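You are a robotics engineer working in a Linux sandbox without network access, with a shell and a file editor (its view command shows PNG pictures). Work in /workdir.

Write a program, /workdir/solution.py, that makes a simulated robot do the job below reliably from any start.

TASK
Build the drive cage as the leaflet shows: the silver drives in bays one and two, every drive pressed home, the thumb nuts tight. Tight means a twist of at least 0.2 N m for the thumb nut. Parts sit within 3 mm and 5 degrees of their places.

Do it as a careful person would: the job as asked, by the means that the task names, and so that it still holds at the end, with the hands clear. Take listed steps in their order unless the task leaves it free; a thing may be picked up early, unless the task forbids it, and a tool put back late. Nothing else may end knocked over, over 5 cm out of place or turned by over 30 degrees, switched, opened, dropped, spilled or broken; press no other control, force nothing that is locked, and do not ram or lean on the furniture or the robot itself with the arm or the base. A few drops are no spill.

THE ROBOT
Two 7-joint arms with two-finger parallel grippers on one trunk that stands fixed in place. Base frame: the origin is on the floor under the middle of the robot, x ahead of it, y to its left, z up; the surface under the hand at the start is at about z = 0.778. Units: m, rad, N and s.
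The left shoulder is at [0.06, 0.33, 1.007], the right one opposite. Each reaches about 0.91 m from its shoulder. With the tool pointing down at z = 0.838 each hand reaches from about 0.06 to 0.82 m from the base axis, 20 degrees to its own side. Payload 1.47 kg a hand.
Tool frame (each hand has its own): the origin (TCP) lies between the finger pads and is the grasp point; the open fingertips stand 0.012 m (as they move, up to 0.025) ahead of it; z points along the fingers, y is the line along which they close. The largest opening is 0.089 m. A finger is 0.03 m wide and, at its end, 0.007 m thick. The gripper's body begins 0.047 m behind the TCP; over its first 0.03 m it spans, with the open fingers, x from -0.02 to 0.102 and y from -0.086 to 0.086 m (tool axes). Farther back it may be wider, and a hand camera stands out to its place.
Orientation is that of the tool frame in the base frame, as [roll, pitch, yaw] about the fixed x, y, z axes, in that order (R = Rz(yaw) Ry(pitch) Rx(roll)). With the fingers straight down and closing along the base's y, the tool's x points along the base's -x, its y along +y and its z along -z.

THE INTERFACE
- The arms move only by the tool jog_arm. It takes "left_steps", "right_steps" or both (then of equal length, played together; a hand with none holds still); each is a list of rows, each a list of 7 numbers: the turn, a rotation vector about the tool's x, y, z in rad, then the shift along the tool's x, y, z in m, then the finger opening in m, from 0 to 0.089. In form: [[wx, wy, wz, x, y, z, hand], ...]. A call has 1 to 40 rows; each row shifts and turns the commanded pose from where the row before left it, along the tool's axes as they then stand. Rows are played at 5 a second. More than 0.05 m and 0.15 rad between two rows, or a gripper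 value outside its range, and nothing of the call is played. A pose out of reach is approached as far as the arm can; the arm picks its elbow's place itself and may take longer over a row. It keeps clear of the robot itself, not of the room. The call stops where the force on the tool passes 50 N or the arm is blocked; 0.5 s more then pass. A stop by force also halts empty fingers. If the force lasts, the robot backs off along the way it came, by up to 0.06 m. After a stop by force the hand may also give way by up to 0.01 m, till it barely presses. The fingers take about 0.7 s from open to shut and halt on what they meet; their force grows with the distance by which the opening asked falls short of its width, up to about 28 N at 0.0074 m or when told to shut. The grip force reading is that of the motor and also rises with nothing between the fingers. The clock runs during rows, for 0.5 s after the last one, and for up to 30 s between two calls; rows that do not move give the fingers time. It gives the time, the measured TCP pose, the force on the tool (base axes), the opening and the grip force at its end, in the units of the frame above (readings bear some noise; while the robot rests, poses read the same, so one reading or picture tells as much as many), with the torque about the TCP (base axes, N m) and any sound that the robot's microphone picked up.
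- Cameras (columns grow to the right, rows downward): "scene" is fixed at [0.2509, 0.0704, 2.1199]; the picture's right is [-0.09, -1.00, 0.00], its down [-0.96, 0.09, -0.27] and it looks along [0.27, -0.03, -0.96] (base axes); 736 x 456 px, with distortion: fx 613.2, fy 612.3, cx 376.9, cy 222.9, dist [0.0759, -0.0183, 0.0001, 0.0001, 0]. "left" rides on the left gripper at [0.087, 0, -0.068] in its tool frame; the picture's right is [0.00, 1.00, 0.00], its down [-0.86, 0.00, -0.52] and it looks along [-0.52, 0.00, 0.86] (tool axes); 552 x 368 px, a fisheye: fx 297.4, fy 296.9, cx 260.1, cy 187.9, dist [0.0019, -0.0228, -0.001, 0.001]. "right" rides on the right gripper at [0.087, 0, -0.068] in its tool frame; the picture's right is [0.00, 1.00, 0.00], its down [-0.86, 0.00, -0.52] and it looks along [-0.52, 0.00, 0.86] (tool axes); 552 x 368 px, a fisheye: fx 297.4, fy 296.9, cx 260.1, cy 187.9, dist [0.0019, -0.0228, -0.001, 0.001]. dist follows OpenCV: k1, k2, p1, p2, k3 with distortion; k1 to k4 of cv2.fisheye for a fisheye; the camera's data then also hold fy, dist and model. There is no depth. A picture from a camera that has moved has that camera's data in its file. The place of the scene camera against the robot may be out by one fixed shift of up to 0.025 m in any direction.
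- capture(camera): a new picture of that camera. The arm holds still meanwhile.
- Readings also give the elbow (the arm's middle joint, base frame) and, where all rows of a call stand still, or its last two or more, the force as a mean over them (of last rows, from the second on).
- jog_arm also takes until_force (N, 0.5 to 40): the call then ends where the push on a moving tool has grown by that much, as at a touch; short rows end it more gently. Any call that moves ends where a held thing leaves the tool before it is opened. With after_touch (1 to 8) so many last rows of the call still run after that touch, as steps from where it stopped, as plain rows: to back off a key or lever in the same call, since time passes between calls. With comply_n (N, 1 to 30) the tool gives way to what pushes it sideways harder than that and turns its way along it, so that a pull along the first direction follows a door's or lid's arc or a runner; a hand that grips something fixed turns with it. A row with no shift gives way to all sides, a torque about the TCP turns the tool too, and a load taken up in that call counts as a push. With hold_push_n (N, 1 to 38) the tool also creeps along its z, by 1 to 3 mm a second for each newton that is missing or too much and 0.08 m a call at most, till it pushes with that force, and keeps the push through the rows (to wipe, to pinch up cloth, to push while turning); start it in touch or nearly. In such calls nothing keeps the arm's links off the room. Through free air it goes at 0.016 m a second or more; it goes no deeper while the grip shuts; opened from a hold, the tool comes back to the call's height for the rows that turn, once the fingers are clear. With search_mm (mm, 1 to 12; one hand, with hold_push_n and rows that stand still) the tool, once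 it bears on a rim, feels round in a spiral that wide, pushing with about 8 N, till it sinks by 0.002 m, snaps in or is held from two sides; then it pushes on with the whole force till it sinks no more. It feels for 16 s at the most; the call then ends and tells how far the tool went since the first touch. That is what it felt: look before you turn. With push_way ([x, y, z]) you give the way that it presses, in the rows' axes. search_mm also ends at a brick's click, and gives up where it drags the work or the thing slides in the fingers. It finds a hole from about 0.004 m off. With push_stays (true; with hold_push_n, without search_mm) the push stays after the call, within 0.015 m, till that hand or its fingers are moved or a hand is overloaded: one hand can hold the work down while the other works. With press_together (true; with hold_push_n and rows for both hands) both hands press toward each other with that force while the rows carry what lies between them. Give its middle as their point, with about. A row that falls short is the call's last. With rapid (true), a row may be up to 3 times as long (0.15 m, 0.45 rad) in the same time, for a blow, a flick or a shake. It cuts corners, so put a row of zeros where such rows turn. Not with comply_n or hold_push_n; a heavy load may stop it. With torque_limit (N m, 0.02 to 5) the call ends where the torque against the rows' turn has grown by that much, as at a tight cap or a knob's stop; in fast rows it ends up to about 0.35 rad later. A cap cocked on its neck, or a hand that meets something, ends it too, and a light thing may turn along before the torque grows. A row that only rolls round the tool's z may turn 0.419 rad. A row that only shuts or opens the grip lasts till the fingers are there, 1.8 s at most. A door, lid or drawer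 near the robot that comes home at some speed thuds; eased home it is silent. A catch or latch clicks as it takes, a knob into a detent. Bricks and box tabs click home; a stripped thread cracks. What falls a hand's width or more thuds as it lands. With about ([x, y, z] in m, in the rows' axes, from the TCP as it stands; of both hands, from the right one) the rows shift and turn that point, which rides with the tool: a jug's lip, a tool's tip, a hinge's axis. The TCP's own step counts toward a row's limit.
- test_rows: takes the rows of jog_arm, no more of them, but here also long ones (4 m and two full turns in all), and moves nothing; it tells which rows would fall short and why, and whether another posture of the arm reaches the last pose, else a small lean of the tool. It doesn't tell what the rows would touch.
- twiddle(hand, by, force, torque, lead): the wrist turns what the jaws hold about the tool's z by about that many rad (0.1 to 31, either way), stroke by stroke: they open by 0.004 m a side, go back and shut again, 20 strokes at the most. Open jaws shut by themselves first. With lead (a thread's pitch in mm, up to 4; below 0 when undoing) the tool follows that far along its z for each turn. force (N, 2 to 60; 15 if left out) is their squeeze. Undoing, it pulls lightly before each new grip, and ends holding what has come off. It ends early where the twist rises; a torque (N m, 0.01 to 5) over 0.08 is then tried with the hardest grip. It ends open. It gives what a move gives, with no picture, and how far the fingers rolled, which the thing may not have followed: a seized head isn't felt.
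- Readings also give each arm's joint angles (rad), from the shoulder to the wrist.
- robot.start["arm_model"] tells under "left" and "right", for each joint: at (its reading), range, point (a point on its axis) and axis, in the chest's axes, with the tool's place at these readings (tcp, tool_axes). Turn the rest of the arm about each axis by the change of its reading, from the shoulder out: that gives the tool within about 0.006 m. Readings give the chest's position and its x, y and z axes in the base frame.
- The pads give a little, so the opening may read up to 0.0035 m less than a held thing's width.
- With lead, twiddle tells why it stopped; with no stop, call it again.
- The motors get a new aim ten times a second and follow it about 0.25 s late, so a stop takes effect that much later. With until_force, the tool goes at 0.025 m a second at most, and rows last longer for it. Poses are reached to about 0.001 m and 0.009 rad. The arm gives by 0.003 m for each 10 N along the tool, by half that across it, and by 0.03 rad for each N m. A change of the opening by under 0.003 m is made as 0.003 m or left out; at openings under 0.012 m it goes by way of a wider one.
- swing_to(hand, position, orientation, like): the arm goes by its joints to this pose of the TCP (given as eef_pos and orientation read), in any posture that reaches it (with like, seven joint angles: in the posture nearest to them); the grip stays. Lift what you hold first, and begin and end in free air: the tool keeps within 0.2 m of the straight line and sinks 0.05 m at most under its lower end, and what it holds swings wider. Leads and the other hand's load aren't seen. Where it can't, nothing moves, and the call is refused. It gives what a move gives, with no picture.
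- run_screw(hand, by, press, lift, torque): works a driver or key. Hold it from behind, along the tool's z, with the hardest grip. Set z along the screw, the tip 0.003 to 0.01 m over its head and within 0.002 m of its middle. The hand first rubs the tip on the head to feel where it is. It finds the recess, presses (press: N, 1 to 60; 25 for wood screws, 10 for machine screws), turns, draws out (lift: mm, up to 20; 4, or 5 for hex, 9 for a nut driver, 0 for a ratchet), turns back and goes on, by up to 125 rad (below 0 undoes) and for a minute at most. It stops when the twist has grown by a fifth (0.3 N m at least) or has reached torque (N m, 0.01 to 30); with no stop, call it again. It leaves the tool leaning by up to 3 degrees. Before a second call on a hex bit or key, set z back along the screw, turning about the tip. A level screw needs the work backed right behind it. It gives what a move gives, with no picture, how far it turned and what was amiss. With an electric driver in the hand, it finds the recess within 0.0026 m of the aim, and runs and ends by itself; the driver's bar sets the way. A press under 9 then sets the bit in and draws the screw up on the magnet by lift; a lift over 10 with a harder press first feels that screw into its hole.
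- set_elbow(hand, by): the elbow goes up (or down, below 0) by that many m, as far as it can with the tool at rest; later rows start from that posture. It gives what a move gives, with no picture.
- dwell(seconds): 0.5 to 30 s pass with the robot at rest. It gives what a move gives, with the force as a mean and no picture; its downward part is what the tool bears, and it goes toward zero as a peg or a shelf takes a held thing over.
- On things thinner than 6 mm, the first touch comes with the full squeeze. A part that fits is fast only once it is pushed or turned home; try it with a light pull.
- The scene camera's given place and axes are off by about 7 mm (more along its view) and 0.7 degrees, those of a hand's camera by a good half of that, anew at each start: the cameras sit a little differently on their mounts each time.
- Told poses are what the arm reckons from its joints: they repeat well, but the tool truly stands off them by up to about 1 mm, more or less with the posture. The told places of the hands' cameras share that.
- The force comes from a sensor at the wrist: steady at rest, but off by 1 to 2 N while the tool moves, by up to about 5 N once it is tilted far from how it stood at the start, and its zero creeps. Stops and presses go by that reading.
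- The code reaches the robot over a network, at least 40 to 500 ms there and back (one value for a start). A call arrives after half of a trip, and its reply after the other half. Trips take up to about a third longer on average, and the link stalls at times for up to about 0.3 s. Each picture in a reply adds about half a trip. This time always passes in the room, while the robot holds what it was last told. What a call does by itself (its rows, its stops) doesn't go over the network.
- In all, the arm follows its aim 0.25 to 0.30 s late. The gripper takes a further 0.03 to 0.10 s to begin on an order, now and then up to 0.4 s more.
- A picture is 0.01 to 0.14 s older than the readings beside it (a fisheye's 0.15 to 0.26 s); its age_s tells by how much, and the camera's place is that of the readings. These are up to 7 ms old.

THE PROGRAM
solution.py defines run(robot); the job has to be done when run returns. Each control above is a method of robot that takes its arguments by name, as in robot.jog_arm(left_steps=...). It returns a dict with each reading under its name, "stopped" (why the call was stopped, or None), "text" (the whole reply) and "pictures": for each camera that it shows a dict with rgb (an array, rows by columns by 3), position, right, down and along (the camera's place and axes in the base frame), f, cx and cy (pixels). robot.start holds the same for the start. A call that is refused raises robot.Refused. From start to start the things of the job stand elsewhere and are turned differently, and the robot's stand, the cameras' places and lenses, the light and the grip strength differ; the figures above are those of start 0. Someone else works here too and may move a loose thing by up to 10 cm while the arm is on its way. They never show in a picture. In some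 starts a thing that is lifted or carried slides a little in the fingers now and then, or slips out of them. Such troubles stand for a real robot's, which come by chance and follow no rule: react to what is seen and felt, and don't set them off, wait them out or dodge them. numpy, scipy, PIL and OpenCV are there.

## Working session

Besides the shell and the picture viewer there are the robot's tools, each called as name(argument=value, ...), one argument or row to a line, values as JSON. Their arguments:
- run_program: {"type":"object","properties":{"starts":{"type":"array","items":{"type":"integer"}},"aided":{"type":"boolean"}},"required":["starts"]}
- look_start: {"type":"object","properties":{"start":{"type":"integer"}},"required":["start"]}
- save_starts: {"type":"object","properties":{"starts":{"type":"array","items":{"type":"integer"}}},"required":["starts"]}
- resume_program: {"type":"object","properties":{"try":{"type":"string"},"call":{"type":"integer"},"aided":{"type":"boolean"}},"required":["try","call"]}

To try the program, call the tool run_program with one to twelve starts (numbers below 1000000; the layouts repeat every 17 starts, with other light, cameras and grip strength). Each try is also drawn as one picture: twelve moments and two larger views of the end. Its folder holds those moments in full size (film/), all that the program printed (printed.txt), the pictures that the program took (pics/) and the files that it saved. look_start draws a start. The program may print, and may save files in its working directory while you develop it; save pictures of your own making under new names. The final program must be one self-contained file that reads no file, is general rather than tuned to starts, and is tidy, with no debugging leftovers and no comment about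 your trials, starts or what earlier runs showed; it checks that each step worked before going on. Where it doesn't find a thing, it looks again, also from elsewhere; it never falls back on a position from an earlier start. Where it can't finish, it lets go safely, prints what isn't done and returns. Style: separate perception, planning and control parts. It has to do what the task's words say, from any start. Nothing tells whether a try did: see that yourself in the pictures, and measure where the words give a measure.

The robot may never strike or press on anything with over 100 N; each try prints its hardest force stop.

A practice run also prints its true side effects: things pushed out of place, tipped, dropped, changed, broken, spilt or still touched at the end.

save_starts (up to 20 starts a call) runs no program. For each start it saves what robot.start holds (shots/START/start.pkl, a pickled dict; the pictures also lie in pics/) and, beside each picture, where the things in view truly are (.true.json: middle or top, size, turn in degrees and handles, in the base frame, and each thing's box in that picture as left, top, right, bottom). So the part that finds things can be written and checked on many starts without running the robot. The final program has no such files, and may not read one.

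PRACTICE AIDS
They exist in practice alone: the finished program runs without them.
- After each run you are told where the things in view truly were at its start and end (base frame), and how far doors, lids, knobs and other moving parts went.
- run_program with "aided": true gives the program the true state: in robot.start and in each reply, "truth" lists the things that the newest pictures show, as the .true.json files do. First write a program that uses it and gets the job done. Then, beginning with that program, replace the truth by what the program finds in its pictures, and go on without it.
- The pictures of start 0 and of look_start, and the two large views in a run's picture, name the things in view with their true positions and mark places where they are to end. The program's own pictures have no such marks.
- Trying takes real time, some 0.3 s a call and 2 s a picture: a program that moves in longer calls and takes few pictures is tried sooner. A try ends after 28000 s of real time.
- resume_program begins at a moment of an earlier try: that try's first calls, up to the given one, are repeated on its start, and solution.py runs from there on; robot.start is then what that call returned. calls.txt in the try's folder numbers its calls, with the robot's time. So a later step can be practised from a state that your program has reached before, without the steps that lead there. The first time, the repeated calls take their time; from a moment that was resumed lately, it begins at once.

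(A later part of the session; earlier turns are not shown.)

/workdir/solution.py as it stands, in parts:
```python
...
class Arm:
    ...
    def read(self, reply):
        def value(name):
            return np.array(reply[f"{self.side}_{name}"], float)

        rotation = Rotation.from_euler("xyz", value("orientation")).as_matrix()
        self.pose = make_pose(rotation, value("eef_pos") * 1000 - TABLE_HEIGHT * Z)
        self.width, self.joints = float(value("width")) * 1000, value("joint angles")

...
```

```bash
cd /workdir && sed -n 1380,1800p solution.py
```

```text
    def admits(self, *poses):
        """The joints at the first of some neighbouring poses, if the arm and body have room at all of them."""
        joints = self.joints(poses[0]) if self.gap(poses) >= self.margin else None
        if joints is None or any(self.joints(pose, joints) is None for pose in poses[1:]):
            return None
        return joints


class Router:
    """Finds a way between two poses: out from the first, across at some height, and in to the second.

    A load is kept low and away from hazards, so that little comes of it if it falls.
    """

    SIDESTEPS = [shift()] + [shift(*spin[:3, 0] * length) for spin in spins(45) for length in (100, 170)]

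    def __init__(self, space, load=None, hazards=None):
        self.space, self.load, self.hazards = space, load, hazards
        self.solved, self.checked = {}, {}

    def joints(self, pose):
        if pose.tobytes() not in self.solved:
            self.solved[pose.tobytes()] = self.space.kinematics.solve(pose)
        return self.solved[pose.tobytes()]

    def between(self, start, end, fractions):
        """Poses on the straight line, turning the way that the joints can."""
        first, change = self.joints(start), self.joints(end) - self.joints(start)
        if apart(start, end)[1] < 30 and np.abs(change).max() < 2:
            return [start @ nudge(difference(start, end) * part) for part in fractions]
        ends = [self.space.kinematics.forward(first + change * part)[0] for part in (0, 1)]
        errors = [difference(tool, pose) * [0, 0, 0, 1, 1, 1] for tool, pose in zip(ends, (start, end))]
        return [make_pose(self.space.kinematics.forward(first + change * part)[0][:3, :3],
                          start[:3, 3] + (end - start)[:3, 3] * part)
                @ nudge(errors[0] + (errors[1] - errors[0]) * part) for part in fractions]

    def steps(self, start, end, stride):
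        turned = np.abs(self.joints(end) - self.joints(start))
        angle = max(np.radians(apart(start, end)[1]), turned.max(), turned[[0, 4, 6]].sum())
        return max(apart(start, end)[0] / stride, angle / 0.135)

    def is_free(self, start, end):
        key = start.tobytes() + end.tobytes()
        if key not in self.checked:
            reached = self.joints(start) is not None and self.joints(end) is not None
            self.checked[key] = reached and self.has_room(start, end)
        return self.checked[key]

    def has_room(self, start, end):
        poses = self.between(start, end, np.linspace(0, 1, int(self.steps(start, end, 14)) + 2))
        needed = min([self.space.margin] + [gap - 0.5 for pose, gap in self.ends if pose is start or pose is end])
        if self.space.gap(poses) < needed:
            return False
        joints = self.joints(start)
        for pose in poses[3::3] + poses[-1:]:
            joints = self.space.joints(pose, joints)
            if joints is None:
                return False
        return np.abs(joints - self.joints(end)).max() < 0.5

    def cost(self, way):
        if self.load is None:
            return np.linalg.norm(np.diff([pose[:3, 3] for pose in way], axis=0), axis=1).sum() + 15 * len(way)
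        points = np.array([apply(pose, self.load) for pose in way])
        lengths = np.linalg.norm(np.diff(points, axis=0), axis=1)
        along = points[:-1, None] + np.diff(points, axis=0)[:, None] * (np.arange(8)[:, None] + 0.5) / 8
        nearest = self.hazards.distances(along * [1, 1, 0] + 5 * Z).min(0).reshape(-1, 8)
        risks = 1 + along[..., 2] / 60 + 5 * np.clip(1 - nearest / 80, 0, 1)
        return lengths @ risks.mean(1) + 40 * len(way)

    def ways(self, start, goal):
        highs = max(start[2, 3], goal[2, 3]) + np.array([0, 50, 90, 130, 180])
        yield [start, goal]
        for low, high in [*zip(highs, highs), *itertools.product([start[2, 3]], highs)]:
            first, last = at_height(start, low), at_height(goal, high)
            for out, back in itertools.product(self.SIDESTEPS, repeat=2):
                way = [start, first, out @ first, back @ at_height(goal, low), back @ last, last, goal]
                kept = [pose for before, pose in zip(way, way[1:-1])
                        if np.abs(pose - before).max() > 1e-6 and np.abs(pose - goal).max() > 1e-6]
                yield [start, *kept, goal]

    def plain_way(self, start, goal):
        if self.load is None and self.is_free(start, goal):
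            return [start, goal]
        for way in sorted(self.ways(start, goal), key=self.cost):
            legs = list(zip(way, way[1:]))
            if all(self.is_free(*leg) for leg in [legs[0], *legs[::-1]]):
                return way
        return None

    def branch(self, tree, toward, length):
        """Adds to a tree of ways a free leg toward a pose, no longer than so many steps. Gives the new way, if any."""
        way = min(tree, key=lambda way: self.steps(way[-1], toward, 14))
        share = length / max(self.steps(way[-1], toward, 14), length)
        pose = toward if share == 1 else self.between(way[-1], toward, [share])[0]
        if not self.is_free(way[-1], pose) or self.space.gap(pose) < self.space.margin:
            return None
        tree.append(way + [pose])
        return tree[-1]

    def winding_way(self, start, goal):
        """Grows trees of free legs from both ends, toward poses drawn by lot, till they meet."""
        lots, trees = np.random.default_rng(0), [[[start]], [[goal]]]
        for _ in range(1500):
            trees.reverse()
            near = trees[0][lots.integers(len(trees[0]))][-1]
            toward = shift(*lots.normal((-30, 0, 50), 90)) @ near @ nudge(lots.normal(0, (0, 0, 0, 0.3, 0.3, 0.8)))
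            out = self.joints(toward) is not None and self.branch(trees[0], toward, 8)
            back = out and self.branch(trees[1], out[-1], 8)
            while back and back[-1] is not out[-1]:
                back = self.branch(trees[1], out[-1], 8)
            if back:
                way = out + back[-2::-1]
                return self.shortened(way if way[0] is start else way[::-1])
        return None

    def shortened(self, way):
        if len(way) < 3:
            return way
        last = next((index for index in range(len(way) - 1, 1, -1) if self.is_free(way[0], way[index])), 1)
        return way[:1] + self.shortened(way[last:])

    def route(self, start, joints, goal, stride):
        """The poses to play, or None if no way is free."""
        self.solved[start.tobytes()] = joints
        self.ends = [(pose, self.space.gap(pose)) for pose in (start, goal)]
        if self.joints(goal) is None or self.space.joints(goal) is None or self.ends[1][1] < 0:
            return None
        way = self.plain_way(start, goal) or self.winding_way(start, goal)
        if way is None:
            return None
        poses = [start]
        for first, last in zip(way, way[1:]):
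            for pose in self.between(first, last, eased(int(1.5 * self.steps(first, last, stride)) + 2)):
                poses += creep(poses[-1], pose, 43, 7.8)
        return poses[1:]


class Room:
    """What the arms have to keep clear of. Until there is a scene they keep high over the table."""

    TABLE = Boxes.spanning(((150, 1100), (-800, 900), (-50, 0)))
    UNSEEN = Boxes.spanning(((150, 1100), (-800, 900), (0, 140)), ((790, 1100), (-400, 400), (0, 270)))

    def __init__(self, arms):
        self.arms, self.scene, self.lost, self.unknown = arms, None, None, Boxes()
        self.at_home = {arm: (hand_boxes(89).moved(arm.home)
                              + arm.kinematics.links(arm.kinematics.solve(arm.home))).grown(25) for arm in arms}

    def obstacles(self, *left_out):
        """The table, the things on it, and the room's wall at its right end, with room for the elbow to lean."""
        edge = -520 if self.scene is None else table_corners(self.scene.things)[0, 1]
        wall = Boxes.spanning(((100, 1100), (edge - 100, edge), (0, 900)),
                              ((-500, 100), (edge - 100, edge + Kinematics.LEAN), (0, 900)))
        room = self.TABLE + self.unknown + wall
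        return room + (self.UNSEEN if self.scene is None else hull_of(self.scene.others(self.lost, *left_out)))

    def brink(self):
        """The drop before the table's near edge."""
        return Boxes.spanning(((-500, table_corners(self.scene.things)[0, 0]), (-900, 900), (0, 10)))

    def hazards(self, *left_out):
        """What a part should neither fall on nor be left near."""
        return hull_of(self.scene.others(*left_out)) + self.brink()

    def beware_of(self, thing, height=0):
        """Keeps the hands above that height round where a lost thing was; with None, nothing is lost any more."""
        self.lost, self.unknown = thing, Boxes()
        if thing is not None:
            x, y, _ = apply(thing.pose, thing.shape.middle())
            self.unknown = Boxes.spanning(((x - 110, x + 110), (y - 110, y + 110), (0, height)))

    def space_now(self, arm, opening):
        """The space of an arm with the other one where it is."""
        obstacles = self.obstacles() + arm.other.boxes().grown(0 if arm.other.held else 15)
        return Space(arm.kinematics, arm.body() + hand_boxes(opening), obstacles)

    def space_alone(self, arm, body, margin, *left_out):
        """The space of an arm with the other one at home."""
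        return Space(arm.kinematics, body, self.obstacles(*left_out) + self.at_home[arm.other], margin)

    def can_straighten(self, arm):
        """Whether there is room to swing the joints to their upright posture for the present pose."""
        kinematics, space = arm.kinematics, self.space_now(arm, arm.opening)
        upright, here = kinematics.solve(arm.target), inverse(kinematics.forward(arm.joints)[0]) @ arm.target
        if upright is None:
            return False
        postures = np.linspace(arm.joints, upright, 12)
        gaps = [kinematics.links(joints).gap(space.obstacles, 5) for joints in postures]
        poses = [kinematics.forward(joints)[0] @ here for joints in postures]
        return min(gaps) > gaps[0] - 5 and space.gap(poses) > 7

    def route(self, arm, goal, opening):
        space = self.space_now(arm, opening)
        if arm.held is None:
            return Router(space).route(arm.target, arm.joints, goal, 42)
        load = arm.held.hull().corners().mean((0, 1))
        return Router(space, load, self.hazards()).route(arm.target, arm.joints, goal, 30)

    def clear_above(self, arm):
        """The pose straight above at which the held part, or else the hand, is clear of everything."""
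        body, obstacles = arm.load() if arm.held else arm.body(), self.obstacles()
        for height in range(0, 260, 4):
            pose = raised(arm.target, height)
            if body.moved(pose).gap(obstacles) > 10 or arm.kinematics.solve(raised(pose, 8), arm.joints) is None:
                break
        return pose

    def clear_behind(self, arm):
        """The pose back along the empty fingers at which they are clear of everything."""
        hand, obstacles = hand_boxes(arm.width), self.obstacles() + arm.other.boxes()
        poses = [drawn_back(arm.target, back) for back in range(30, 150, 10)]
        return next((pose for pose in poses if hand.moved(pose).gap(obstacles) > 14), poses[-1])


# ----------------------------------------------------------------------------
# Planning: from where to look
# ----------------------------------------------------------------------------

SURVEY_OPENING = 60

# Where the left camera is aimed to survey the table (x, y, distance, azimuth, elevation); the right one mirrors it.
VANTAGES = [(400, 330, 340, 0, 71), (540, 400, 340, 30, 74), (680, 300, 340, 0, 84), (790, 100, 380, 0, 107),
            (640, 40, 340, 0, 84), (520, 0, 320, 70, 69), (380, 30, 340, 0, 74), (520, 120, 320, -70, 69)]


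def aim(camera, target, distance, azimuth, elevation, spin=0.0):
    """The tool pose from which the camera has the target in the middle of its picture, turned by spin."""
    eye = shift(*target) @ turn(Z, azimuth - 90) @ turn(X, elevation + 90) @ turn(Z, spin)
    return drawn_back(eye, distance) @ inverse(camera.pose)


def table_viewpoints(room, arm, offset):
    """Poses from which a hand's camera sees its half of the table; the offset makes them differ from time to time."""
    space = Space(arm.kinematics, hand_boxes(SURVEY_OPENING), room.obstacles())
    for x, y, distance, azimuth, elevation in VANTAGES:
        target = (x - offset, (y - offset) * arm.outward, 0)
        pose = aim(arm.camera, target, distance, (azimuth + offset / 2) * arm.outward, elevation)
        if space.admits(pose) is not None:
            yield pose


def close_viewpoints(room, arm, target, swing):
    """Poses from which a hand's camera sees the target from several sides, as near as there is room."""
    space = room.space_alone(arm, hand_boxes(89), 12)
    for azimuth, elevation in ((0, 50), (60, 45), (120, 45), (180, 55), (-60, 55), (-120, 55), (90, 80)):
        for distance in range(240, 460, 40):
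            poses = [aim(arm.camera, target, distance, (azimuth + swing) * arm.outward, elevation, spin)
                     for spin in range(0, 360, 45)]
            options = [(arm.kinematics.strain(joints), pose) for pose in poses
                       if (joints := space.admits(pose)) is not None and arm.kinematics.ease(joints) > 0.25]
            if options:
                yield cheapest(options)
                break


def watching_viewpoints(room, arm, poses, target):
    """Poses from which the idle hand sees the target from the side, while the other works at these poses."""
    worker, working = arm.other.kinematics, hand_boxes(30).moved(poses)
    for joints in map(worker.solve, poses):
        working += Boxes() if joints is None else worker.links(joints)
    space = Space(arm.kinematics, hand_boxes(89), room.obstacles() + working.grown(25), 12)
    closing = np.degrees(np.arctan2(*poses[0][1::-1, 1]))

    def cost(choice):
        distance, azimuth, elevation, spin = choice
        askew = abs((azimuth - closing + 90) % 180 - 90)
        return (abs(askew - 25) / 25 + (elevation - 30) / 15 + (distance - 250) / 50 + abs(spin) / 60
                + abs(azimuth - 70 * arm.outward) / 100)

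    azimuths = np.arange(0, 181, 15) * arm.outward
    for choice in sorted(itertools.product((250, 285, 330), azimuths, (30, 42), (0, -45, 45, -90, 90)), key=cost):
        pose = aim(arm.camera, target, *choice)
        eye = apply(pose, arm.camera.pose[:3, 3])
        joints = None if hand_boxes(30).moved(poses[0]).hide(eye, target[None]).any() else space.admits(pose)
        if joints is not None and arm.kinematics.ease(joints) > 0.25:
            yield pose


# ----------------------------------------------------------------------------
# Planning: which hand, which grip, and where things are put
# ----------------------------------------------------------------------------

ARRIVAL = 22
STEEPEST = 70
PAD = np.array(list(itertools.product((-12, -6, 0, 6, 12), [0], -np.arange(0.5, 30))))


def fitting_grips(kind):
    """The grips with which a part can be fitted: either way round, and leaning where that is allowed."""
    tips = shift(z=fingertip(kind.grip.width))
    for lean, spin in itertools.product(kind.leans, spins(180)):
        pose = kind.grip.pose @ spin @ tips @ turn(Y, lean) @ inverse(tips)
        yield Grip(raised(pose, 15 * abs(np.sin(np.radians(lean)))), kind.grip.width)


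def pinch_places(size):
    """Where the fingertips may go on a face of that size: across a broad one, or about the edges of a narrow one."""
    if size > 8:
        return np.linspace(1 - size / 2, size / 2 - 1, 7)
    return [-size / 2 - 5, 0.8 - size / 2, size / 2 - 0.8, size / 2 + 5]


def pinches(shape, box, tips, width):
    """The grips, each with a cost, that have the fingertips at that pose on one box of a shape, if they hold it."""
    touching = PAD[box.distances(apply(tips, PAD))[0] == 0]
    if len(touching) < 5:
        return []
    pose = drawn_back(tips, fingertip(width))
    lever = np.linalg.norm(apply(tips, touching.mean(0)) - shape.middle())
    for play in (12, 6, 3):
        if (hand_boxes(width + 1.5) + hand_boxes(min(width + play, 89))).moved(pose).gap(shape.hull, 1) > 0.3:
            cost = lever / 40 + 0.4 * np.sqrt(len(PAD) / len(touching)) + 3 / play
            return [(cost, Grip(pose @ spin, width, play, touching[:, 2].min() > -6)) for spin in spins(180)]
    return []


def loose_grips(part):
    """Pinches from above on any one solid box of a part, however it lies: the surest hold first."""
    symmetries, options = KINDS[part.name].symmetries, []
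    solids = zip(part.shape.hull.poses, part.shape.hull.halves)
    for (centre, half), axis, angle in itertools.product(solids, range(3), range(0, 360, 15)):
        frame = centre @ make_pose(np.roll(np.eye(3), axis - 1, axis=0))
        across, width, along = 2 * np.roll(half, 1 - axis)
        lean = min(lean_of(part.pose @ symmetry @ frame @ turn(Y, angle)) for symmetry in symmetries)
        if width > 82 or lean > STEEPEST:
            continue
        for x, z in itertools.product(pinch_places(across), pinch_places(along)):
            found = pinches(part.shape, Boxes([centre], [half]), frame @ shift(x, 0, z) @ turn(Y, angle), width)
            options += [(cost + lean / 40, grip) for cost, grip in found]
    slants = NUT_SLANTS if part.name == "nut" and tilt_of(part.pose) > 60 else []
    return slants + by_cost(options)


def between_hands(taking, middle, outward):
    """In the giving hand's frame: a frame at a part's middle, with the two wrists above it to the left and right."""
    left = unit(taking[:3, 2] - Z) * outward
    up = unit(np.cross(np.cross(left, -taking[:3, 2] - Z + 1e-3 * X), left))
    return make_pose(np.c_[np.cross(left, up), left, up], middle)


def crowding(boxes, wishes):
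    """How badly some boxes fall short of the gaps that are wished for, each given with the boxes to keep it to."""
    return sum((wish - boxes.gap(others, wish)) ** 2 for others, wish in wishes)


class Pick:
    """A hand with a grip, and the tool's poses at the part and short of it."""

    def __init__(self, arm, grip, pose, hover, joints):
        self.arm, self.grip, self.pose, self.hover, self.joints = arm, grip, pose, hover, joints


class Planner:
    """Chooses how parts are taken, passed from hand to hand, put down and fitted.

    held is always a part's pose in the tool frame, and width the opening of the fingers on it.
    """

    def __init__(self, room):
        self.room, self.arms, self.scene, self.missed = room, room.arms, room.scene, []

    def misses(self, pick):
        """How often the fingers have come to nothing at about that place and in that direction."""
        return sum(apart(pose, pick.pose)[0] < 20 and abs(pose[:3, 1] @ pick.pose[:3, 1]) > 0.95
                   for pose in self.missed)

    def reach_for(self, arm, part, grip, pose):
        """A pick at that tool pose, if the open hand can get there along its fingers."""
        hand = hand_boxes(grip.opening) + hand_boxes(grip.width)
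        space = self.room.space_alone(arm, hand, 0.8, part)
        if space.gap(pose) < space.margin:
            return None
        everything = self.room.obstacles()
        for back in range(40, 130, 10):
            if hand.moved(drawn_back(pose, back)).gap(everything) > 10:
                way = [drawn_back(pose, back * share) for share in (0, 0.25, 0.5, 0.75, 1)]
                joints = space.admits(*way) if space.joints(raised(pose, 40)) is not None else None
                return None if joints is None else Pick(arm, grip, pose, way[-1], joints)
        return None

    def lowest_release(self, part, seated, width):
        """The lowest pose over the seated one at which the fingers have room to let go."""
        hand, obstacles = hand_boxes(width) + hand_boxes(width + 6), self.room.obstacles(part)
        for height in range(110):
            if hand.moved(raised(seated, height)).gap(obstacles, 3) > 1.2:
                return raised(seated, height)
        return raised(seated, 110)

    def placing(self, arm, part, seat, held, width):
        """The seat turned the easiest way for a part held so, with the joints there; None if it cannot go in."""
        kind, options = KINDS[part.name], []
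        space = self.room.space_alone(arm, hand_boxes(width), 1.0, part)
        for symmetry in kind.symmetries:
            seated = self.scene.cage.pose @ seat @ symmetry @ inverse(held)
            if lean_of(seated) > 50 or arm.kinematics.solve(seated) is None:
                continue
            release = self.lowest_release(part, seated, width)
            joints = space.admits(release, raised(seated, kind.entry + ARRIVAL - seat[2, 3]))
            if joints is not None and (release - seated)[2, 3] < min(kind.engaged - seat[2, 3], 45):
                options.append((arm.kinematics.strain(joints), (seat @ symmetry, joints)))
        return cheapest(options)

    def direct_pick(self, part, seat):
        """The easiest pick after which the same hand can fit the part, if there is one."""
        kind, options = KINDS[part.name], []
        for arm, grip in itertools.product(self.arms, fitting_grips(kind)):
            picks = [self.reach_for(arm, part, grip, part.pose @ symmetry @ grip.pose) for symmetry in kind.symmetries]
            placing = any(picks) and self.placing(arm, part, seat, inverse(grip.pose), grip.width)
            if placing:
                options += [(arm.kinematics.strain(pick.joints, placing[1]) + lean_of(grip.pose) / 15, pick)
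                            for pick in picks if pick and self.misses(pick) < 2]
        return cheapest(options)

    def loose_picks(self, part):
        arms = sorted(self.arms, key=lambda arm: apart(arm.home, part.pose)[0])
        for grip, arm in itertools.product(loose_grips(part), arms):
            poses = [part.pose @ symmetry @ grip.pose for symmetry in KINDS[part.name].symmetries]
            picks = [self.reach_for(arm, part, grip, pose) for pose in poses if lean_of(pose) < STEEPEST]
            if any(picks):
```

```bash
cd /workdir && sed -n 1800,2200p solution.py
```

```text
            if any(picks):
                yield cheapest((arm.kinematics.strain(pick.joints) + lean_of(pick.pose) / 10, pick)
                               for pick in filter(None, picks))

    def loose_pick(self, part, seat):
        """A pick of any sort, if there is one: for choice a fresh one after which the part can go in or be passed."""
        hopeful = (pick for pick in self.loose_picks(part) if self.misses(pick) < 2)
        picks = sorted(itertools.islice(hopeful, 80), key=self.misses)
        for pick in picks:
            hold = pick.arm, part, seat, inverse(pick.grip.pose), pick.grip.width
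            if self.placing(*hold) or self.meeting(*hold):
                return pick
        return next(iter(picks), None)

    def ways_out(self, part):
        """Directions and lengths by which a part can slide to more room, the best first.

        Its rim may brush past things, and it may take a nut along.
        """
        hull, hazards, options = part.hull(), self.room.hazards(part, *self.scene.named("nut")), []
        wishes = [(thing.hull(), 30 + thing.top() / 2) for thing in self.scene.others(part)] + [(self.room.brink(), 60)]
        for spin, length in itertools.product(spins(7.5), range(25, 151, 25)):
            way = [shift(*spin[:3, 0] * step) for step in range(0, length + 1, 5)]
            if (hull.grown(-8).moved(way) + hull.grown(-1).moved(way[-1])).gap(hazards, 1) > 0:
                options.append((crowding(hull.moved(way[-1]), wishes) + 4 * length, (spin[:3, 0], length)))
        return by_cost(options)

    def shove(self, part):
        """An arm, and the two ends of a stroke with which its shut fingertips push a part into the open."""
        hand, hull = hand_boxes(0), part.hull()
        foot = np.r_[apply(part.pose, part.shape.middle())[:2], hull.corners()[..., 2].min() + 3]
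        leans = [shift()] + [turn(axis, angle) for axis in (X, Y) for angle in (-15, 15)]
        tips = [tool_pose((0, 0, 0), heading) @ lean @ shift(z=-fingertip(0))
                for heading in range(0, 360, 30) for lean in leans]
        tips = [raised(pose, -hand.moved(pose).corners()[..., 2].min()) for pose in tips]
        spaces = {arm: self.room.space_alone(arm, hand, 2, part) for arm in self.arms}
        for direction, length in self.ways_out(part)[:40]:
            options = []
            for aside, pose in itertools.product((0, -8, 8, -16, 16), tips):
                spots = foot + aside * np.cross(Z, direction) - np.arange(20, 200, 3)[:, None] * direction
                behind = (shift(*spot) @ pose for spot in spots)
                start = next(pose for pose in behind if hand.moved([pose, raised(pose, 20)]).gap(hull, 4) > 3)
                end = shift(*(length + 5) * direction) @ start
                options += [(arm.kinematics.strain(joints) + abs(aside) / 5 + lean_of(pose) / 10, (arm, start, end))
                            for arm, space in spaces.items()
                            if (joints := space.admits(start, raised(start, 25), *creep(start, end, 12))) is not None]
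            if options:
                return cheapest(options)
        raise Lost(part, "seems to lie where neither hand can get at it")

    def upright(self, point, opening, part):
        """The arm and the pose, fingers down, with which a point on the cage is reached most easily."""
        hand, obstacles, options = hand_boxes(opening), self.room.obstacles(part), []
        for arm, heading in itertools.product(self.arms, range(0, 360, 15)):
            pose = tool_pose(point, heading)
            joints = Space(arm.kinematics, hand, obstacles, 1.0).admits(pose, raised(pose, 40))
            if joints is not None:
                away = np.dot(apart(arm.target, pose), (0.005, 0.02))
                options.append((arm.kinematics.strain(joints) + away, (arm, pose)))
        if not options:
            raise Trouble(f"neither hand reaches the {part.name} in the cage")
        return cheapest(options)

    def resting_place(self, arm):
        """The tool's pose that leaves the held part on the bare table, face down, turned and with room all round."""
        part = arm.held
        spots = np.array(list(itertools.product(range(300, 601, 20), range(-360, 401, 20), [5])))
        detours = sum(np.linalg.norm(spots[:, :2] - place, axis=1) for place in (arm.pose[:2, 3], (450, 0)))
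        nearness = np.maximum(140 - self.room.hazards().distances(spots).min(0), 0)
        spots = spots[np.argsort(detours + 10 * nearness)[:150]]
        space = self.room.space_alone(arm, arm.body(), 8)
        for tool in (arm.pose, tool_pose((0, 0, 0), yaw_of(arm.pose))):
            level = levelled(part.shape, tool @ part.pose)
            level = shift(*-apply(level, part.shape.middle())[:2]) @ level
            for spot, yaw in itertools.product(spots, (90, -90, 45, -45, 0)):
                pose = shift(*spot[:2]) @ turn(Z, yaw) @ level @ inverse(part.pose)
                if space.admits(raised(pose, arm.slide + 30)) is not None and space.joints(pose) is not None:
                    return pose
        raise Trouble(f"there is no room to put the {part.name} down")

    def meeting_places(self, part):
        """Frames in which the hands may meet: low, over the bare table and with the wrists up for choice."""
        spots = np.array(list(itertools.product(range(300, 601, 50), range(-200, 201, 50), (90, 140, 190))))
        nearest = self.room.hazards(part).distances(spots * [1, 1, 0] + 5 * Z).min(0)
        risks = spots[:, 2] / 60 + 5 * np.clip(1 - nearest / 120, 0, 1) + np.abs(spots[:, 1]) / 200
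        turns = itertools.product((0, -30, 30), (0, -30, 30, -60, 60, -90, 90, -135, 135, 180), (0, -20, 20))
        places = by_cost((risk + np.abs(angles).sum() / 40, (spot, angles))
                         for angles in turns for spot, risk in zip(spots, risks))
        return [shift(*spot) @ turn(Z, yaw) @ turn(Y, pitch) @ turn(X, roll)
                for spot, (yaw, pitch, roll) in places[:3000]]

    def takings(self, taker, part, seat, held, giving_hand):
        """Grips for fitting a part that is in the other hand, each with its pose in that hand's frame."""
        kind, found = KINDS[part.name], []
        for short, grip in itertools.product((0, 2.5), fitting_grips(kind)):
            grip = Grip(drawn_back(grip.pose, short), grip.width)
            hand = (hand_boxes(grip.opening) + hand_boxes(grip.width)).moved([shift(z=-back) for back in (0, 25, 50)])
            poses = [held @ symmetry @ grip.pose for symmetry in kind.symmetries]
            poses = [pose for pose in poses if hand.moved(pose).gap(giving_hand) > 2.5]
            if poses and len(found) < 4 and self.placing(taker, part, seat, inverse(grip.pose), grip.width):
                found += [(grip, pose) for pose in poses]
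        return found

    def meeting(self, giver, part, seat, held, width):
        """The pose at which a hand can offer a part held so, and the other hand's pick there; None if there is none."""
        taker, obstacles, middle = giver.other, self.room.obstacles(part), apply(held, part.shape.middle())
        giving_hand = hand_boxes(width) + hand_boxes(min(width + 10, 89))
        giving = Space(giver.kinematics, giving_hand + part.shape.hull.moved(held), obstacles, 22)
        takings = [(grip, pose, inverse(between_hands(pose, middle, giver.outward)))
                   for grip, pose in self.takings(taker, part, seat, held, giving_hand)]
        for place, (grip, taking, frame) in itertools.product(self.meeting_places(part) if takings else (), takings):
            offer = place @ frame
            joints = giving.admits(offer, drawn_back(offer, 40))
            if joints is None or giver.kinematics.ease(joints) < 0.2:
                continue
            pose, hover = offer @ taking, drawn_back(offer @ taking, 50)
            giving_arm = giver.kinematics.links(joints).grown(10)
            joints = Space(taker.kinematics, hand_boxes(grip.opening), obstacles + giving_arm, 15).admits(pose, hover)
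            if joints is not None and taker.kinematics.ease(joints) > 0.2:
                return offer, Pick(taker, grip, pose, hover, joints)
        return None

    def better_sites(self):
        """Where the cage would be clearly better built than where its floor is, the best place first.

        A good site is level, before the robot, with the numbers toward it and with room all round.
        """
        floor, cage = self.scene.cage, Boxes.spanning(((-76, 76), (-58, 58), (0, ROD_TOP)))
        wishes = [(thing.hull(), 70 if thing.name in RACKS else 55) for thing in self.scene.others(floor)]
        wishes.append((self.room.brink(), 55))
        middle = np.array([table_corners(self.scene.things)[0, 0] / 2 + 325, 0])

        def cost(pose):
            askew = 3 * abs(yaw_of(pose) + 90) + 200 * tilt_of(pose)
            return crowding(cage.moved(pose), wishes) / 4 + np.linalg.norm(pose[:2, 3] - middle) + askew

        sites = [shift(x, y) @ turn(Z, -90) for x in range(330, 531, 15) for y in range(-150, 181, 15)]
        limit = cost(floor.pose) - 70
        return by_cost(option for option in zip(map(cost, sites), sites) if option[0] < limit)

    def floor_pick(self, site):
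        """The easiest pick by a rod with which the floor can be set on the site, if there is one."""
        floor, options = self.scene.cage, []
        for arm, (x, y), spin in itertools.product(self.arms, RODS, spins(180)):
            grip = Grip(tool_pose((x, y, 107), np.degrees(np.arctan2(y, x)) + 90) @ spin, 4.3)
            pick = self.reach_for(arm, floor, grip, floor.pose @ grip.pose)
            placing = self.reach_for(arm, floor, grip, site @ grip.pose)
            if pick and placing:
                options.append((arm.kinematics.strain(pick.joints, placing.joints), pick))
        return cheapest(options)


# ----------------------------------------------------------------------------
# Control: the robot's calls
# ----------------------------------------------------------------------------

class Arm:
    """One arm with its gripper and camera.

    target is the pose last commanded, pose the one measured, and slide how much lower a held part may hang.
    """

    SLIDE, LONG_SLIDE = 14, 45

    def __init__(self, rig, side):
        self.rig, self.side, self.held, self.camera = rig, side, None, None
        self.outward, self.slide = 1 if side == "left" else -1, self.SLIDE
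        self.home = tool_pose((300, 40 + 420 * self.outward, 290))
        self.read(rig.robot.start)
        self.target, self.opening = self.pose, min(self.width, 89.0)
        self.kinematics = Kinematics(rig.robot.start, side)

    @property
    def other(self):
        return self.rig.arms["right" if self.side == "left" else "left"]

    def read(self, reply):
        def value(name):
            return np.array(reply[f"{self.side}_{name}"], float)

        rotation = Rotation.from_euler("xyz", value("orientation")).as_matrix()
        self.pose = make_pose(rotation, value("eef_pos") * 1000 - TABLE_HEIGHT * Z)
        self.width, self.joints = float(value("width")) * 1000, value("joint angles")

    def body(self):
        """Boxes round the hand and what it holds, in the tool frame."""
        return hand_boxes(self.width) + self.load()

    def load(self):
        """Boxes round the held part, and round where it would be if it slid down in the fingers."""
        if self.held is None:
            return Boxes()
        return self.held.hull().moved([shift(), shift(*-self.slide * self.target[2, :3])])

    def hold(self, part, grip):
        self.held, self.slide = part, self.SLIDE
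        part.holder, part.pose = self.side, inverse(grip.pose)

    def part_with(self):
        """Counts the held part as no longer in this hand."""
        part, self.held = self.held, None
        part.holder, part.pose = None, self.pose @ part.pose
        return part

    def boxes(self):
        return self.body().moved(self.pose) + self.kinematics.links(self.joints)

    def play(self, poses, opening=None, rest=0, **options):
        """Leads the tool through the poses and then rests for some rows. Tells why it stopped, if it did."""
        if opening is not None:
            self.opening = float(np.clip(opening, 0, 89))
        poses = [self.target, *poses]
        poses += poses[-1:] * rest
        changes = [difference(a, b) for a, b in zip(poses, poses[1:])]
        rows = [[*change[3:].tolist(), *(change[:3] / 1000).tolist(), self.opening / 1000] for change in changes]
        stopped = None
        for first in range(0, len(rows), 40):
            stopped = self.rig.call("jog_arm", **{f"{self.side}_steps": rows[first:first + 40]}, **options)["stopped"]
            if stopped:
                break
        self.target = poses[-1]
        distance, angle = apart(self.target, self.pose)
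        if stopped or distance > 6 or (rest > 1 and angle > 0.8):
            self.target = self.pose
        elif rest > 1 and distance > 1.5:
            self.target = make_pose(self.target[:3, :3], self.pose[:3, 3])
        if self.held is not None and (self.width < self.opening + 1 or "left the tool" in (stopped or "")):
            raise Lost(self.part_with(), f"slipped out of the {self.side} hand")
        return stopped

    def feel_in(self, reach):
        """Feels round with a part that bears on a rim, and lets it sink where it finds its way."""
        self.play([], rest=40, hold_push_n=6, search_mm=reach, push_way=(-self.pose[2, :3]).tolist())
        self.target = self.pose

    def swing(self, pose):
        """Goes by the joints to a pose, where the elbow ends upright."""
        self.rig.call("swing_to", hand=self.side, like=self.kinematics.solve(pose).tolist(),
                      position=((pose[:3, 3] + TABLE_HEIGHT * Z) / 1000).tolist(),
                      orientation=Rotation.from_matrix(pose[:3, :3]).as_euler("xyz").tolist())
        self.target = pose if apart(pose, self.pose)[0] < 6 else self.pose

    def raise_elbow(self):
        self.rig.call("set_elbow", hand=self.side, by=0.15)
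        self.target = self.pose

    def roll(self, end, opening, **options):
        """Turns the tool about its fingers' line, till the wrist stands so many rad clockwise from its middle."""
        tool, _, axes = self.kinematics.forward(self.joints)
        angle = end - self.joints[6] * np.sign(axes[6] @ tool[:3, 2])
        count = int(abs(angle) / 0.4) + 1
        return self.play([self.target @ turn(Z, np.degrees(angle) * step / count) for step in range(1, count + 1)],
                         opening, **options)

    def twiddle(self, **arguments):
        """Tells whether the twist rose to the torque asked for."""
        self.rig.call("twiddle", hand=self.side, **arguments)
        self.target, self.opening = self.pose, self.width
        return "rose to the torque" in self.rig.text

    def look(self):
        picture = self.rig.call("capture", camera=self.side)["pictures"][self.side]
        self.camera = self.camera or Camera(self.side, picture, self.pose)
        arms = self.rig.arms.values()
        hands = sum((hand_boxes(arm.width).moved(arm.pose) for arm in arms), Boxes())
        return View(self.camera, picture, {arm.side: arm.pose for arm in arms}, hands)


class Rig:
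    """The robot with both arms, which take their readings from every reply."""

    def __init__(self, robot):
        self.robot, self.text = robot, ""
        self.arms = {side: Arm(self, side) for side in ("left", "right")}

    def call(self, name, **arguments):
        try:
            reply = getattr(self.robot, name)(**arguments)
        except self.robot.Refused as refusal:
            raise Trouble(f"{name} was refused: {refusal}") from refusal
        for arm in self.arms.values():
            if f"{arm.side}_eef_pos" in reply:
                arm.read(reply)
        self.text = reply["text"]
        return reply


class Motion:
    """Moves the hands about the room."""

    def __init__(self, room):
        self.room = room

    def straighten(self, arm):
        """Brings an elbow that has strayed back upright, with the tool staying where it is."""
        if arm.kinematics.stray(arm.joints) > 0.6 and self.room.can_straighten(arm):
            with contextlib.suppress(Trouble):
                arm.swing(arm.target)
        if arm.kinematics.stray(arm.joints) > 1.3:
            arm.raise_elbow()

    def follow(self, arm, route, opening):
        """Plays a route, and tells whether the arm kept to it."""
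        while route:
            self.straighten(arm)
            if not is_near(arm.target, route[0], 49, 8.5):
                return False
            stretch = arm.kinematics.upright_stretch(arm.joints, route)
            route = route[len(stretch):]
            if arm.play(stretch, opening, rest=0 if route else 3):
                raise Trouble(f"the {arm.side} arm was stopped on its way")
        return True

    def go(self, arm, goal, opening):
        """Takes a free way to the goal, and tells whether there is one that the arm can keep to."""
        if is_near(arm.target, goal, 0.5, 0.3) and opening == arm.opening:
            return True
        for _ in range(3):
            route = self.room.route(arm, goal, opening)
            if route is None:
                break
            if self.follow(arm, route, opening):
                return True
        return False

    def reach(self, arm, goal, opening):
        """The same, but if need be the fingers are set first and the other arm goes home."""
        if self.go(arm, goal, opening):
            return True
        self.go(arm, arm.target, opening)
        if arm.other.held is None:
            self.go(arm.other, arm.other.home, arm.other.opening)
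        return self.go(arm, goal, opening)

    def move(self, arm, goal, opening=None):
        if not self.reach(arm, goal, arm.opening if opening is None else opening):
            raise Trouble(f"the {arm.side} hand finds no free way")

    def go_home(self, arm):
        self.move(arm, arm.home)

    def rise(self, arm):
        """Goes straight up till the hand and what it holds are clear. Tells why it stopped, if it did."""
        return arm.play(creep(arm.target, self.room.clear_above(arm), 5), until_force=20)

    def withdraw(self, arm):
        """Draws the empty fingers back along their length till they are clear."""
        arm.play(glide(arm.target, self.room.clear_behind(arm), 15), rest=3)


# ----------------------------------------------------------------------------
# The job: looking for things
# ----------------------------------------------------------------------------

class Lookout:
    """Takes the cameras round the table: to survey it, and to find what has been lost."""

    CLEAR = 0.33

    def __init__(self, motion):
        self.motion, self.room, self.rounds = motion, motion.room, 0

    def look_from(self, viewpoints, opening, *arguments):
        """Takes a picture at each of the viewpoints that an empty hand can get to."""
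        views = []
        for arm in self.room.arms:
            self.motion.go_home(arm.other)
            for pose in () if arm.held else viewpoints(self.room, arm, *arguments):
                if self.motion.go(arm, pose, opening):
                    views.append(arm.look())
        return views

    def survey(self):
        """Finds all the things of the job, if need be with a second round of pictures from elsewhere."""
        for arm in self.room.arms:
            arm.play(glide(arm.target, at_height(arm.target, 350)), SURVEY_OPENING)
        views = []
        for arm in self.room.arms:
            arm.swing(arm.home)
            arm.play([], rest=3)
            views.append(arm.look())
        for offset in (0, 50):
            views += self.look_from(table_viewpoints, SURVEY_OPENING, offset)
            survey = Survey(views, SURVEY_OPENING)
            if not survey.missing():
                return Scene(survey.itemised())
        raise Trouble("not found: " + ", ".join(survey.missing()))

    def fresh_offset(self):
        """A number below 60 that differs from one round of pictures to the next."""
        self.rounds += 1
        return 23 * self.rounds % 60

    def look_round(self, thing, seat):
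        """Looks at where a thing is thought to be, from many sides, and again at a doubtful find. Gives the find."""
        views, score = [], 0.0
        for _ in range(2):
            if score < self.CLEAR:
                middle = apply(thing.pose, thing.shape.middle())[:2]
                views += self.look_from(close_viewpoints, 89, np.r_[middle, 30], self.fresh_offset() - 30)
                score = self.room.scene.locate(views, thing, seat, (middle - 200, middle + 200))
```

```bash
cd /workdir && sed -n 2200,2543p solution.py
```

```text
                score = self.room.scene.locate(views, thing, seat, (middle - 200, middle + 200))
        return thing.pose, score

    def look_for(self, thing, seat):
        """Seeks a lost thing where it was and then all over the table, with the hands out of where it might be."""
        room, last, height = self.room, thing.pose, thing.top()
        room.beware_of(thing, height)
        for arm in room.arms:
            self.motion.rise(arm)
        while height > 20 and any(arm.boxes().gap(room.unknown) < 9 for arm in room.arms):
            height -= 10
            room.beware_of(thing, height)
        find = self.look_round(thing, seat)
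        if find[1] < self.CLEAR:
            views = self.look_from(table_viewpoints, 89, self.fresh_offset())
            if room.scene.locate(views, thing, seat, WORK_AREA) > Search.FAINT:
                find = best_find([find, self.look_round(thing, seat)])
        if find[1] < Search.FAINT:
            thing.pose = last
            raise Trouble(f"the {thing.name} is not to be seen")
        thing.pose = find[0]
        room.beware_of(None)


# ----------------------------------------------------------------------------
# The job: taking, passing and leaving parts
# ----------------------------------------------------------------------------

class Handler:
    """Gets parts into and out of the hands."""

    def __init__(self, motion):
        self.motion, self.scene, self.planner = motion, motion.room.scene, Planner(motion.room)

    def grasp(self, part, pick):
        """Shuts the fingers on a part, after a last look at it, and checks its width between them."""
        arm, grip = pick.arm, pick.grip
        self.motion.move(arm, pick.hover, grip.opening)
        relative = inverse(arm.other.pose @ part.pose if part.holder else part.pose) @ pick.pose
        views = [arm.look(), arm.other.look()] if part.holder else [arm.look()]
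        self.scene.confirm_for_grasp(views, part)
        pose = part.pose_in(views[0]) @ relative
        hover = pose @ inverse(pick.pose) @ pick.hover
        advance = max(fingertip(grip.width) - fingertip(grip.opening), 0)
        way = [*glide(arm.target, hover), *creep(hover, pose, 4)]
        if grip.shallow:
            way += creep(pose, drawn_back(pose, -advance - 4), 1.5)
        stopped = arm.play(way, until_force=4 if grip.shallow else 6)
        if not stopped or difference(pose, arm.pose)[2] > -4:
            arm.play([drawn_back(arm.pose, advance)] if stopped else [], rest=1)
            arm.play([], grip.width - 11, rest=1)
            if -3.5 < arm.width - grip.width < 6:
                return
            arm.play([], grip.opening, rest=1)
        arm.play(glide(arm.target, hover))
        self.planner.missed.append(pose)
        raise Lost(part, "was missed by the fingers")

    def take(self, part, pick):
        self.grasp(part, pick)
        pick.arm.hold(part, pick.grip)
        if self.motion.rise(pick.arm):
            self.let_go(pick.arm)
            raise Lost(part, "is caught on something")

    def let_go(self, arm, gap=6):
        arm.part_with()
        arm.play([], arm.width + gap, rest=1)
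        self.motion.withdraw(arm)

    def put_down(self, arm, pose):
        """Sets the held part on the table, with the tool about at that pose."""
        self.motion.move(arm, raised(pose, arm.slide + 30))
        arm.play(creep(arm.target, raised(pose, -4), 3), until_force=6)
        self.let_go(arm, 12)

    def lay_aside(self, arm):
        """Lays the held part on the bare table, to be looked for and taken afresh."""
        part = arm.held
        self.motion.rise(arm)
        self.put_down(arm, self.planner.resting_place(arm))
        raise Lost(part, "had to be put down")

    def push_clear(self, part):
        """Pushes a part that the fingers cannot take into the open, to be looked for afresh."""
        arm, start, end = self.planner.shove(part)
        self.motion.move(arm, raised(start, 25), 0)
        self.scene.confirm([arm.look()], part)
        arm.play(creep(arm.target, raised(start, -5), 2), until_force=3)
        if arm.pose[2, 3] < start[2, 3]:
            start = raised(arm.pose, 0.7)
            arm.play([start, *creep(start, at_height(end, start[2, 3]), 4)], until_force=8)
            part.pose = shift(*(arm.pose - start)[:2, 3]) @ part.pose
        self.motion.rise(arm)
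        raise Lost(part, "lay where neither hand could take it")

    def hand_over(self, giver, seat):
        """Passes the held part to the other hand so that it can be fitted, or else lays it aside."""
        part = giver.held
        offer, pick = self.planner.meeting(giver, part, seat, part.pose, giver.width) or self.lay_aside(giver)
        self.motion.go_home(pick.arm)
        self.motion.move(giver, offer)
        pick.pose, pick.hover = (giver.pose @ inverse(offer) @ pose for pose in (pick.pose, pick.hover))
        self.grasp(part, pick)
        giver.held = None
        pick.arm.hold(part, pick.grip)
        giver.play([], giver.width + 10, rest=1)
        self.motion.withdraw(giver)
        self.motion.go_home(giver)

    def set_floor(self):
        """Sets the cage's floor where both hands can work on it, unless it stands well as it is."""
        floor = self.scene.cage
        for site in self.planner.better_sites()[:20]:
            pick = self.planner.floor_pick(site)
            if pick is not None:
                self.take(floor, pick)
                self.put_down(pick.arm, site @ pick.grip.pose)
                floor.pose = site
                self.scene.confirm([pick.arm.look()], floor)
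                return
        if tilt_of(floor.pose) > 1.5:
            raise Lost(floor, "does not stand level")


# ----------------------------------------------------------------------------
# The job: fitting a part
# ----------------------------------------------------------------------------

class Fitter:
    """Brings a part into its seat in the cage: one hand guides it while the other one watches."""

    def __init__(self, handler):
        self.handler, self.motion, self.planner, self.scene = handler, handler.motion, handler.planner, handler.scene

    def fit(self, part, seat):
        """Takes a part on from wherever it is till it is fast in its seat."""
        while not self.scene.is_in_guides(part, seat):
            if part.holder is None:
                self.fetch(part, seat)
            arm = next(arm for arm in self.planner.arms if arm.held is part)
            placing = self.planner.placing(arm, part, seat, part.pose, arm.width)
            if placing is None:
                self.handler.hand_over(arm, seat)
            else:
                self.insert(arm, part, placing[0])
        if part.name == "nut":
            self.screw_down(part, seat)
        else:
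            self.press(part, seat)
        self.scene.absorb(part, seat)

    def fetch(self, part, seat):
        pick = self.planner.direct_pick(part, seat)
        if pick is None:
            pick = self.planner.loose_pick(part, seat) or self.handler.push_clear(part)
        else:
            held = inverse(pick.grip.pose)
            turned_seat = self.planner.placing(pick.arm, part, seat, held, pick.grip.width)[0]
            self.watch(pick.arm.other, part, turned_seat, held)
            self.scene.confirm([pick.arm.other.look()], self.scene.cage)
        self.handler.take(part, pick)

    def watch(self, watcher, part, seat, held):
        """Brings the idle hand to where it sees the part go in."""
        kind, seated = KINDS[part.name], self.scene.cage.pose @ seat @ inverse(held)
        poses = [raised(seated, kind.entry + ARRIVAL - seat[2, 3]),
                 self.planner.lowest_release(part, seated, kind.grip.width)]
        target = apply(self.scene.cage.pose, (*seat[:2, 3] * (part.name == "nut"), kind.entry))
        for pose in itertools.islice(watching_viewpoints(self.motion.room, watcher, poses, target), 8):
            if is_near(watcher.target, pose, 8, 3) or self.motion.reach(watcher, pose, 89):
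                return
        raise Trouble("there is no room for the second hand to watch")

    def tool_for(self, part, seat, height):
        """The tool's pose that has the held part over its seat, its underside at that height."""
        return self.scene.cage.pose @ at_height(seat, height) @ inverse(part.pose)

    def height_in(self, arm):
        """How high the underside of the held part is in the cage."""
        return (inverse(self.scene.cage.pose) @ arm.pose @ arm.held.pose)[2, 3]

    def line_up(self, arm, part, seat):
        """Measures and corrects till the held part hangs just over its guides."""
        self.watch(arm.other, part, seat, part.pose)
        for _ in range(4):
            self.scene.measure_held([arm.look(), arm.other.look()], part)
            goal = self.tool_for(part, seat, KINDS[part.name].entry + 4)
            close = is_near(at_height(arm.pose, goal[2, 3]), goal, 1.5, 1) and apart(arm.pose, goal)[0] < 4
            arm.play(glide(arm.target, goal, 6), rest=2, until_force=8)
            if close:
                return

    def lower(self, arm, height, stride, **options):
        """Takes the held part straight toward a height. Tells why it stopped, if it did."""
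        return arm.play(creep(arm.target, raised(arm.target, height - self.height_in(arm)), stride), **options)

    def enter(self, arm, kind):
        """Lowers the lined-up part till its guides have it, feeling round where it catches. Tells whether they have."""
        for _ in range(3):
            if self.lower(arm, kind.engaged - 2, 2, until_force=5) and self.height_in(arm) > kind.engaged:
                arm.feel_in(3)
            if self.height_in(arm) < kind.engaged + 0.5:
                return True
            if self.height_in(arm) > kind.entry - 3:
                break
        return False

    def insert(self, arm, part, seat):
        """Leads the held part into its guides as far as the fingers can follow, lets go, and looks that it is in."""
        kind = KINDS[part.name]
        self.motion.move(arm, self.tool_for(part, seat, kind.entry + ARRIVAL))
        for _ in range(3):
            self.line_up(arm, part, seat)
            if self.enter(arm, kind):
                break
            self.lower(arm, kind.entry + 4, 3, until_force=8)
        else:
            raise Trouble(f"the {part.name} does not go in")
        if part.name != "nut":
            seated = raised(arm.target, seat[2, 3] - self.height_in(arm))
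            release = self.planner.lowest_release(part, seated, arm.width)
            self.lower(arm, seat[2, 3] + (release - seated)[2, 3], 4, until_force=8, comply_n=2)
        arm.target = arm.pose
        self.handler.let_go(arm)
        self.scene.find_in_guides([arm.look(), arm.other.look()], part, seat)

    def press(self, part, seat):
        """Presses a part home with the shut fingers, and feels that it sits at its height.

        One that stands proud is rubbed till it sinks; so is the cover, which may hang on one rod unnoticed.
        """
        kind, standing = KINDS[part.name], max((inverse(self.scene.cage.pose @ seat) @ part.pose)[2, 3], 0)
        point = apply(self.scene.cage.pose @ seat, kind.press) + fingertip(0) * Z
        arm, over = self.planner.upright(point + (standing + 12) * Z, 0, part)
        self.motion.move(arm, over, 0)
        touched = arm.play(creep(over, at_height(over, point[2] - 5), 2.5), until_force=3)
        for attempt in range(3 if touched else 0):
            if attempt:
                arm.feel_in(2)
            arm.play([], rest=10, hold_push_n=kind.force)
            if arm.pose[2, 3] < point[2] + 2 and (attempt or part.name != "cover"):
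                break
        height, arm.target = arm.pose[2, 3] - point[2], arm.pose
        self.motion.withdraw(arm)
        if not touched or abs(height) > 2.8:
            raise Lost(part, "does not sit at its height")

    def screw_down(self, nut, seat):
        """Runs a nut down its rod stroke by stroke, tightens it, and looks that it sits on the cover."""
        grip = KINDS["nut"].grip
        arm, over = self.planner.upright(apply(self.scene.cage.pose @ seat, 53 * Z), 36, nut)
        self.motion.go_home(arm.other)
        self.motion.move(arm, over, 36)
        if arm.play(creep(over, raised(over, -25), 4), until_force=5):
            raise Lost(nut, "is in the fingers' way")
        for _ in range(14):
            arm.roll(-2.2, 34)
            arm.play([], 0, rest=1)
            if abs(arm.width - grip.width) > 3:
                raise Lost(nut, "is not between the fingers")
            if arm.roll(2.2, 0, torque_limit=0.12):
                break
            arm.play([], 34, rest=1)
        tight = arm.twiddle(by=5, lead=0.8, torque=NUT_TORQUE)
        arm.play([], 36, rest=1)
        self.motion.withdraw(arm)
        self.scene.find_in_guides([arm.look()], nut, seat)
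        if not tight or (inverse(self.scene.cage.pose @ seat) @ nut.pose)[2, 3] > 3.5:
            raise Trouble("the nut is not tight")


# ----------------------------------------------------------------------------
# The job: the leaflet's steps, in order
# ----------------------------------------------------------------------------

class Builder:
    TRIES = 12

    def __init__(self, robot):
        self.arms = list(Rig(robot).arms.values())
        self.room = Room(self.arms)
        self.motion = Motion(self.room)
        self.lookout, self.handler, self.steps = Lookout(self.motion), None, list(LEAFLET)

    def build(self):
        scene = self.room.scene = self.lookout.survey()
        self.handler = Handler(self.motion)
        fitter = Fitter(self.handler)
        self.persist(self.handler.set_floor)
        while self.steps:
            name, seat = self.steps[0]
            part = min(scene.named(name), key=lambda part: apart(part.pose, scene.cage.pose)[0])
            self.persist(functools.partial(fitter.fit, part, seat), part, seat)
            del self.steps[0]

    def persist(self, step, part=None, seat=None):
        """Tries a step again after trouble.

        What was lost is looked for first, and a part that has twice come to nothing in the hand is laid aside.
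        """
        lost, setbacks = None, 0
        for _ in range(self.TRIES):
            try:
                if lost is not None:
                    self.lookout.look_for(lost, seat if lost is part else None)
                    lost = None
                for arm in self.arms:
                    if arm.held is not None and setbacks > 1:
                        arm.slide = arm.LONG_SLIDE
                        self.handler.lay_aside(arm)
                return step()
            except Trouble as trouble:
                print(f"Trying again: {trouble}.")
                setbacks = setbacks + 1 if any(arm.held for arm in self.arms) else 0
                if isinstance(trouble, Lost) and trouble.thing.holder is None:
                    lost = trouble.thing
        raise Trouble("no further try is left")

    def retire(self):
        """Sets down whatever is still held, on the bare table if it can, and takes the hands clear."""
        for arm in self.arms:
            with contextlib.suppress(Trouble):
                if arm.held is not None:
                    self.handler.lay_aside(arm)
            with contextlib.suppress(Trouble):
                if arm.held is not None:
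                    arm.play(creep(arm.target, at_height(arm.target, 10), 4), until_force=5)
                    self.handler.let_go(arm)
        for arm in self.arms:
            with contextlib.suppress(Trouble):
                self.motion.rise(arm)
                self.motion.go_home(arm)


def run(robot):
    builder = Builder(robot)
    try:
        builder.build()
        print("The cage is built, with its drives pressed home and its nuts tight.")
    except Exception as error:
        left = Counter(name for name, _ in builder.steps)
        print(f"Stopping: {error}. Not fitted: " + ", ".join(f"{name} ({count})" for name, count in left.items()) + ".")
    builder.retire()
```

```bash
cd /workdir && python3 - <<'E'
import ast,re
src=open('solution.py').read()
t=ast.parse(src)
names=set()
for n in ast.walk(t):
    if isinstance(n,(ast.FunctionDef,ast.ClassDef)): names.add(n.name)
    elif isinstance(n,ast.Assign):
        for x in n.targets:
            for y in ast.walk(x):
                if isinstance(y,ast.Name): names.add(y.id)
                if isinstance(y,ast.Attribute): names.add(y.attr)
    elif isinstance(n,(ast.Import,ast.ImportFrom)):
        for a in n.names: names.add(a.asname or a.name)
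for n in sorted(names):
    if len(re.findall(r'\b'+re.escape(n)+r'\b',src))<2: print('unused',n)
print(re.findall(r'open\(|pickle|truth|imwrite|np\.load|np\.save',src))
E
grep -n 'print(' solution.py; cp solution.py /tmp/final_v10.py; md5sum solution.py; free -g | head -2
```

```text
unused __add__
[]
2513:                print(f"Trying again: {trouble}.")
2539:        print("The cage is built, with its drives pressed home and its nuts tight.")
2542:        print(f"Stopping: {error}. Not fitted: " + ", ".join(f"{name} ({count})" for name, count in left.items()) + ".")
98b6b74ceb88051a19255374fe6801bf  solution.py
               total        used        free      shared  buff/cache   available
Mem:               3           0           3           0           0           3
```

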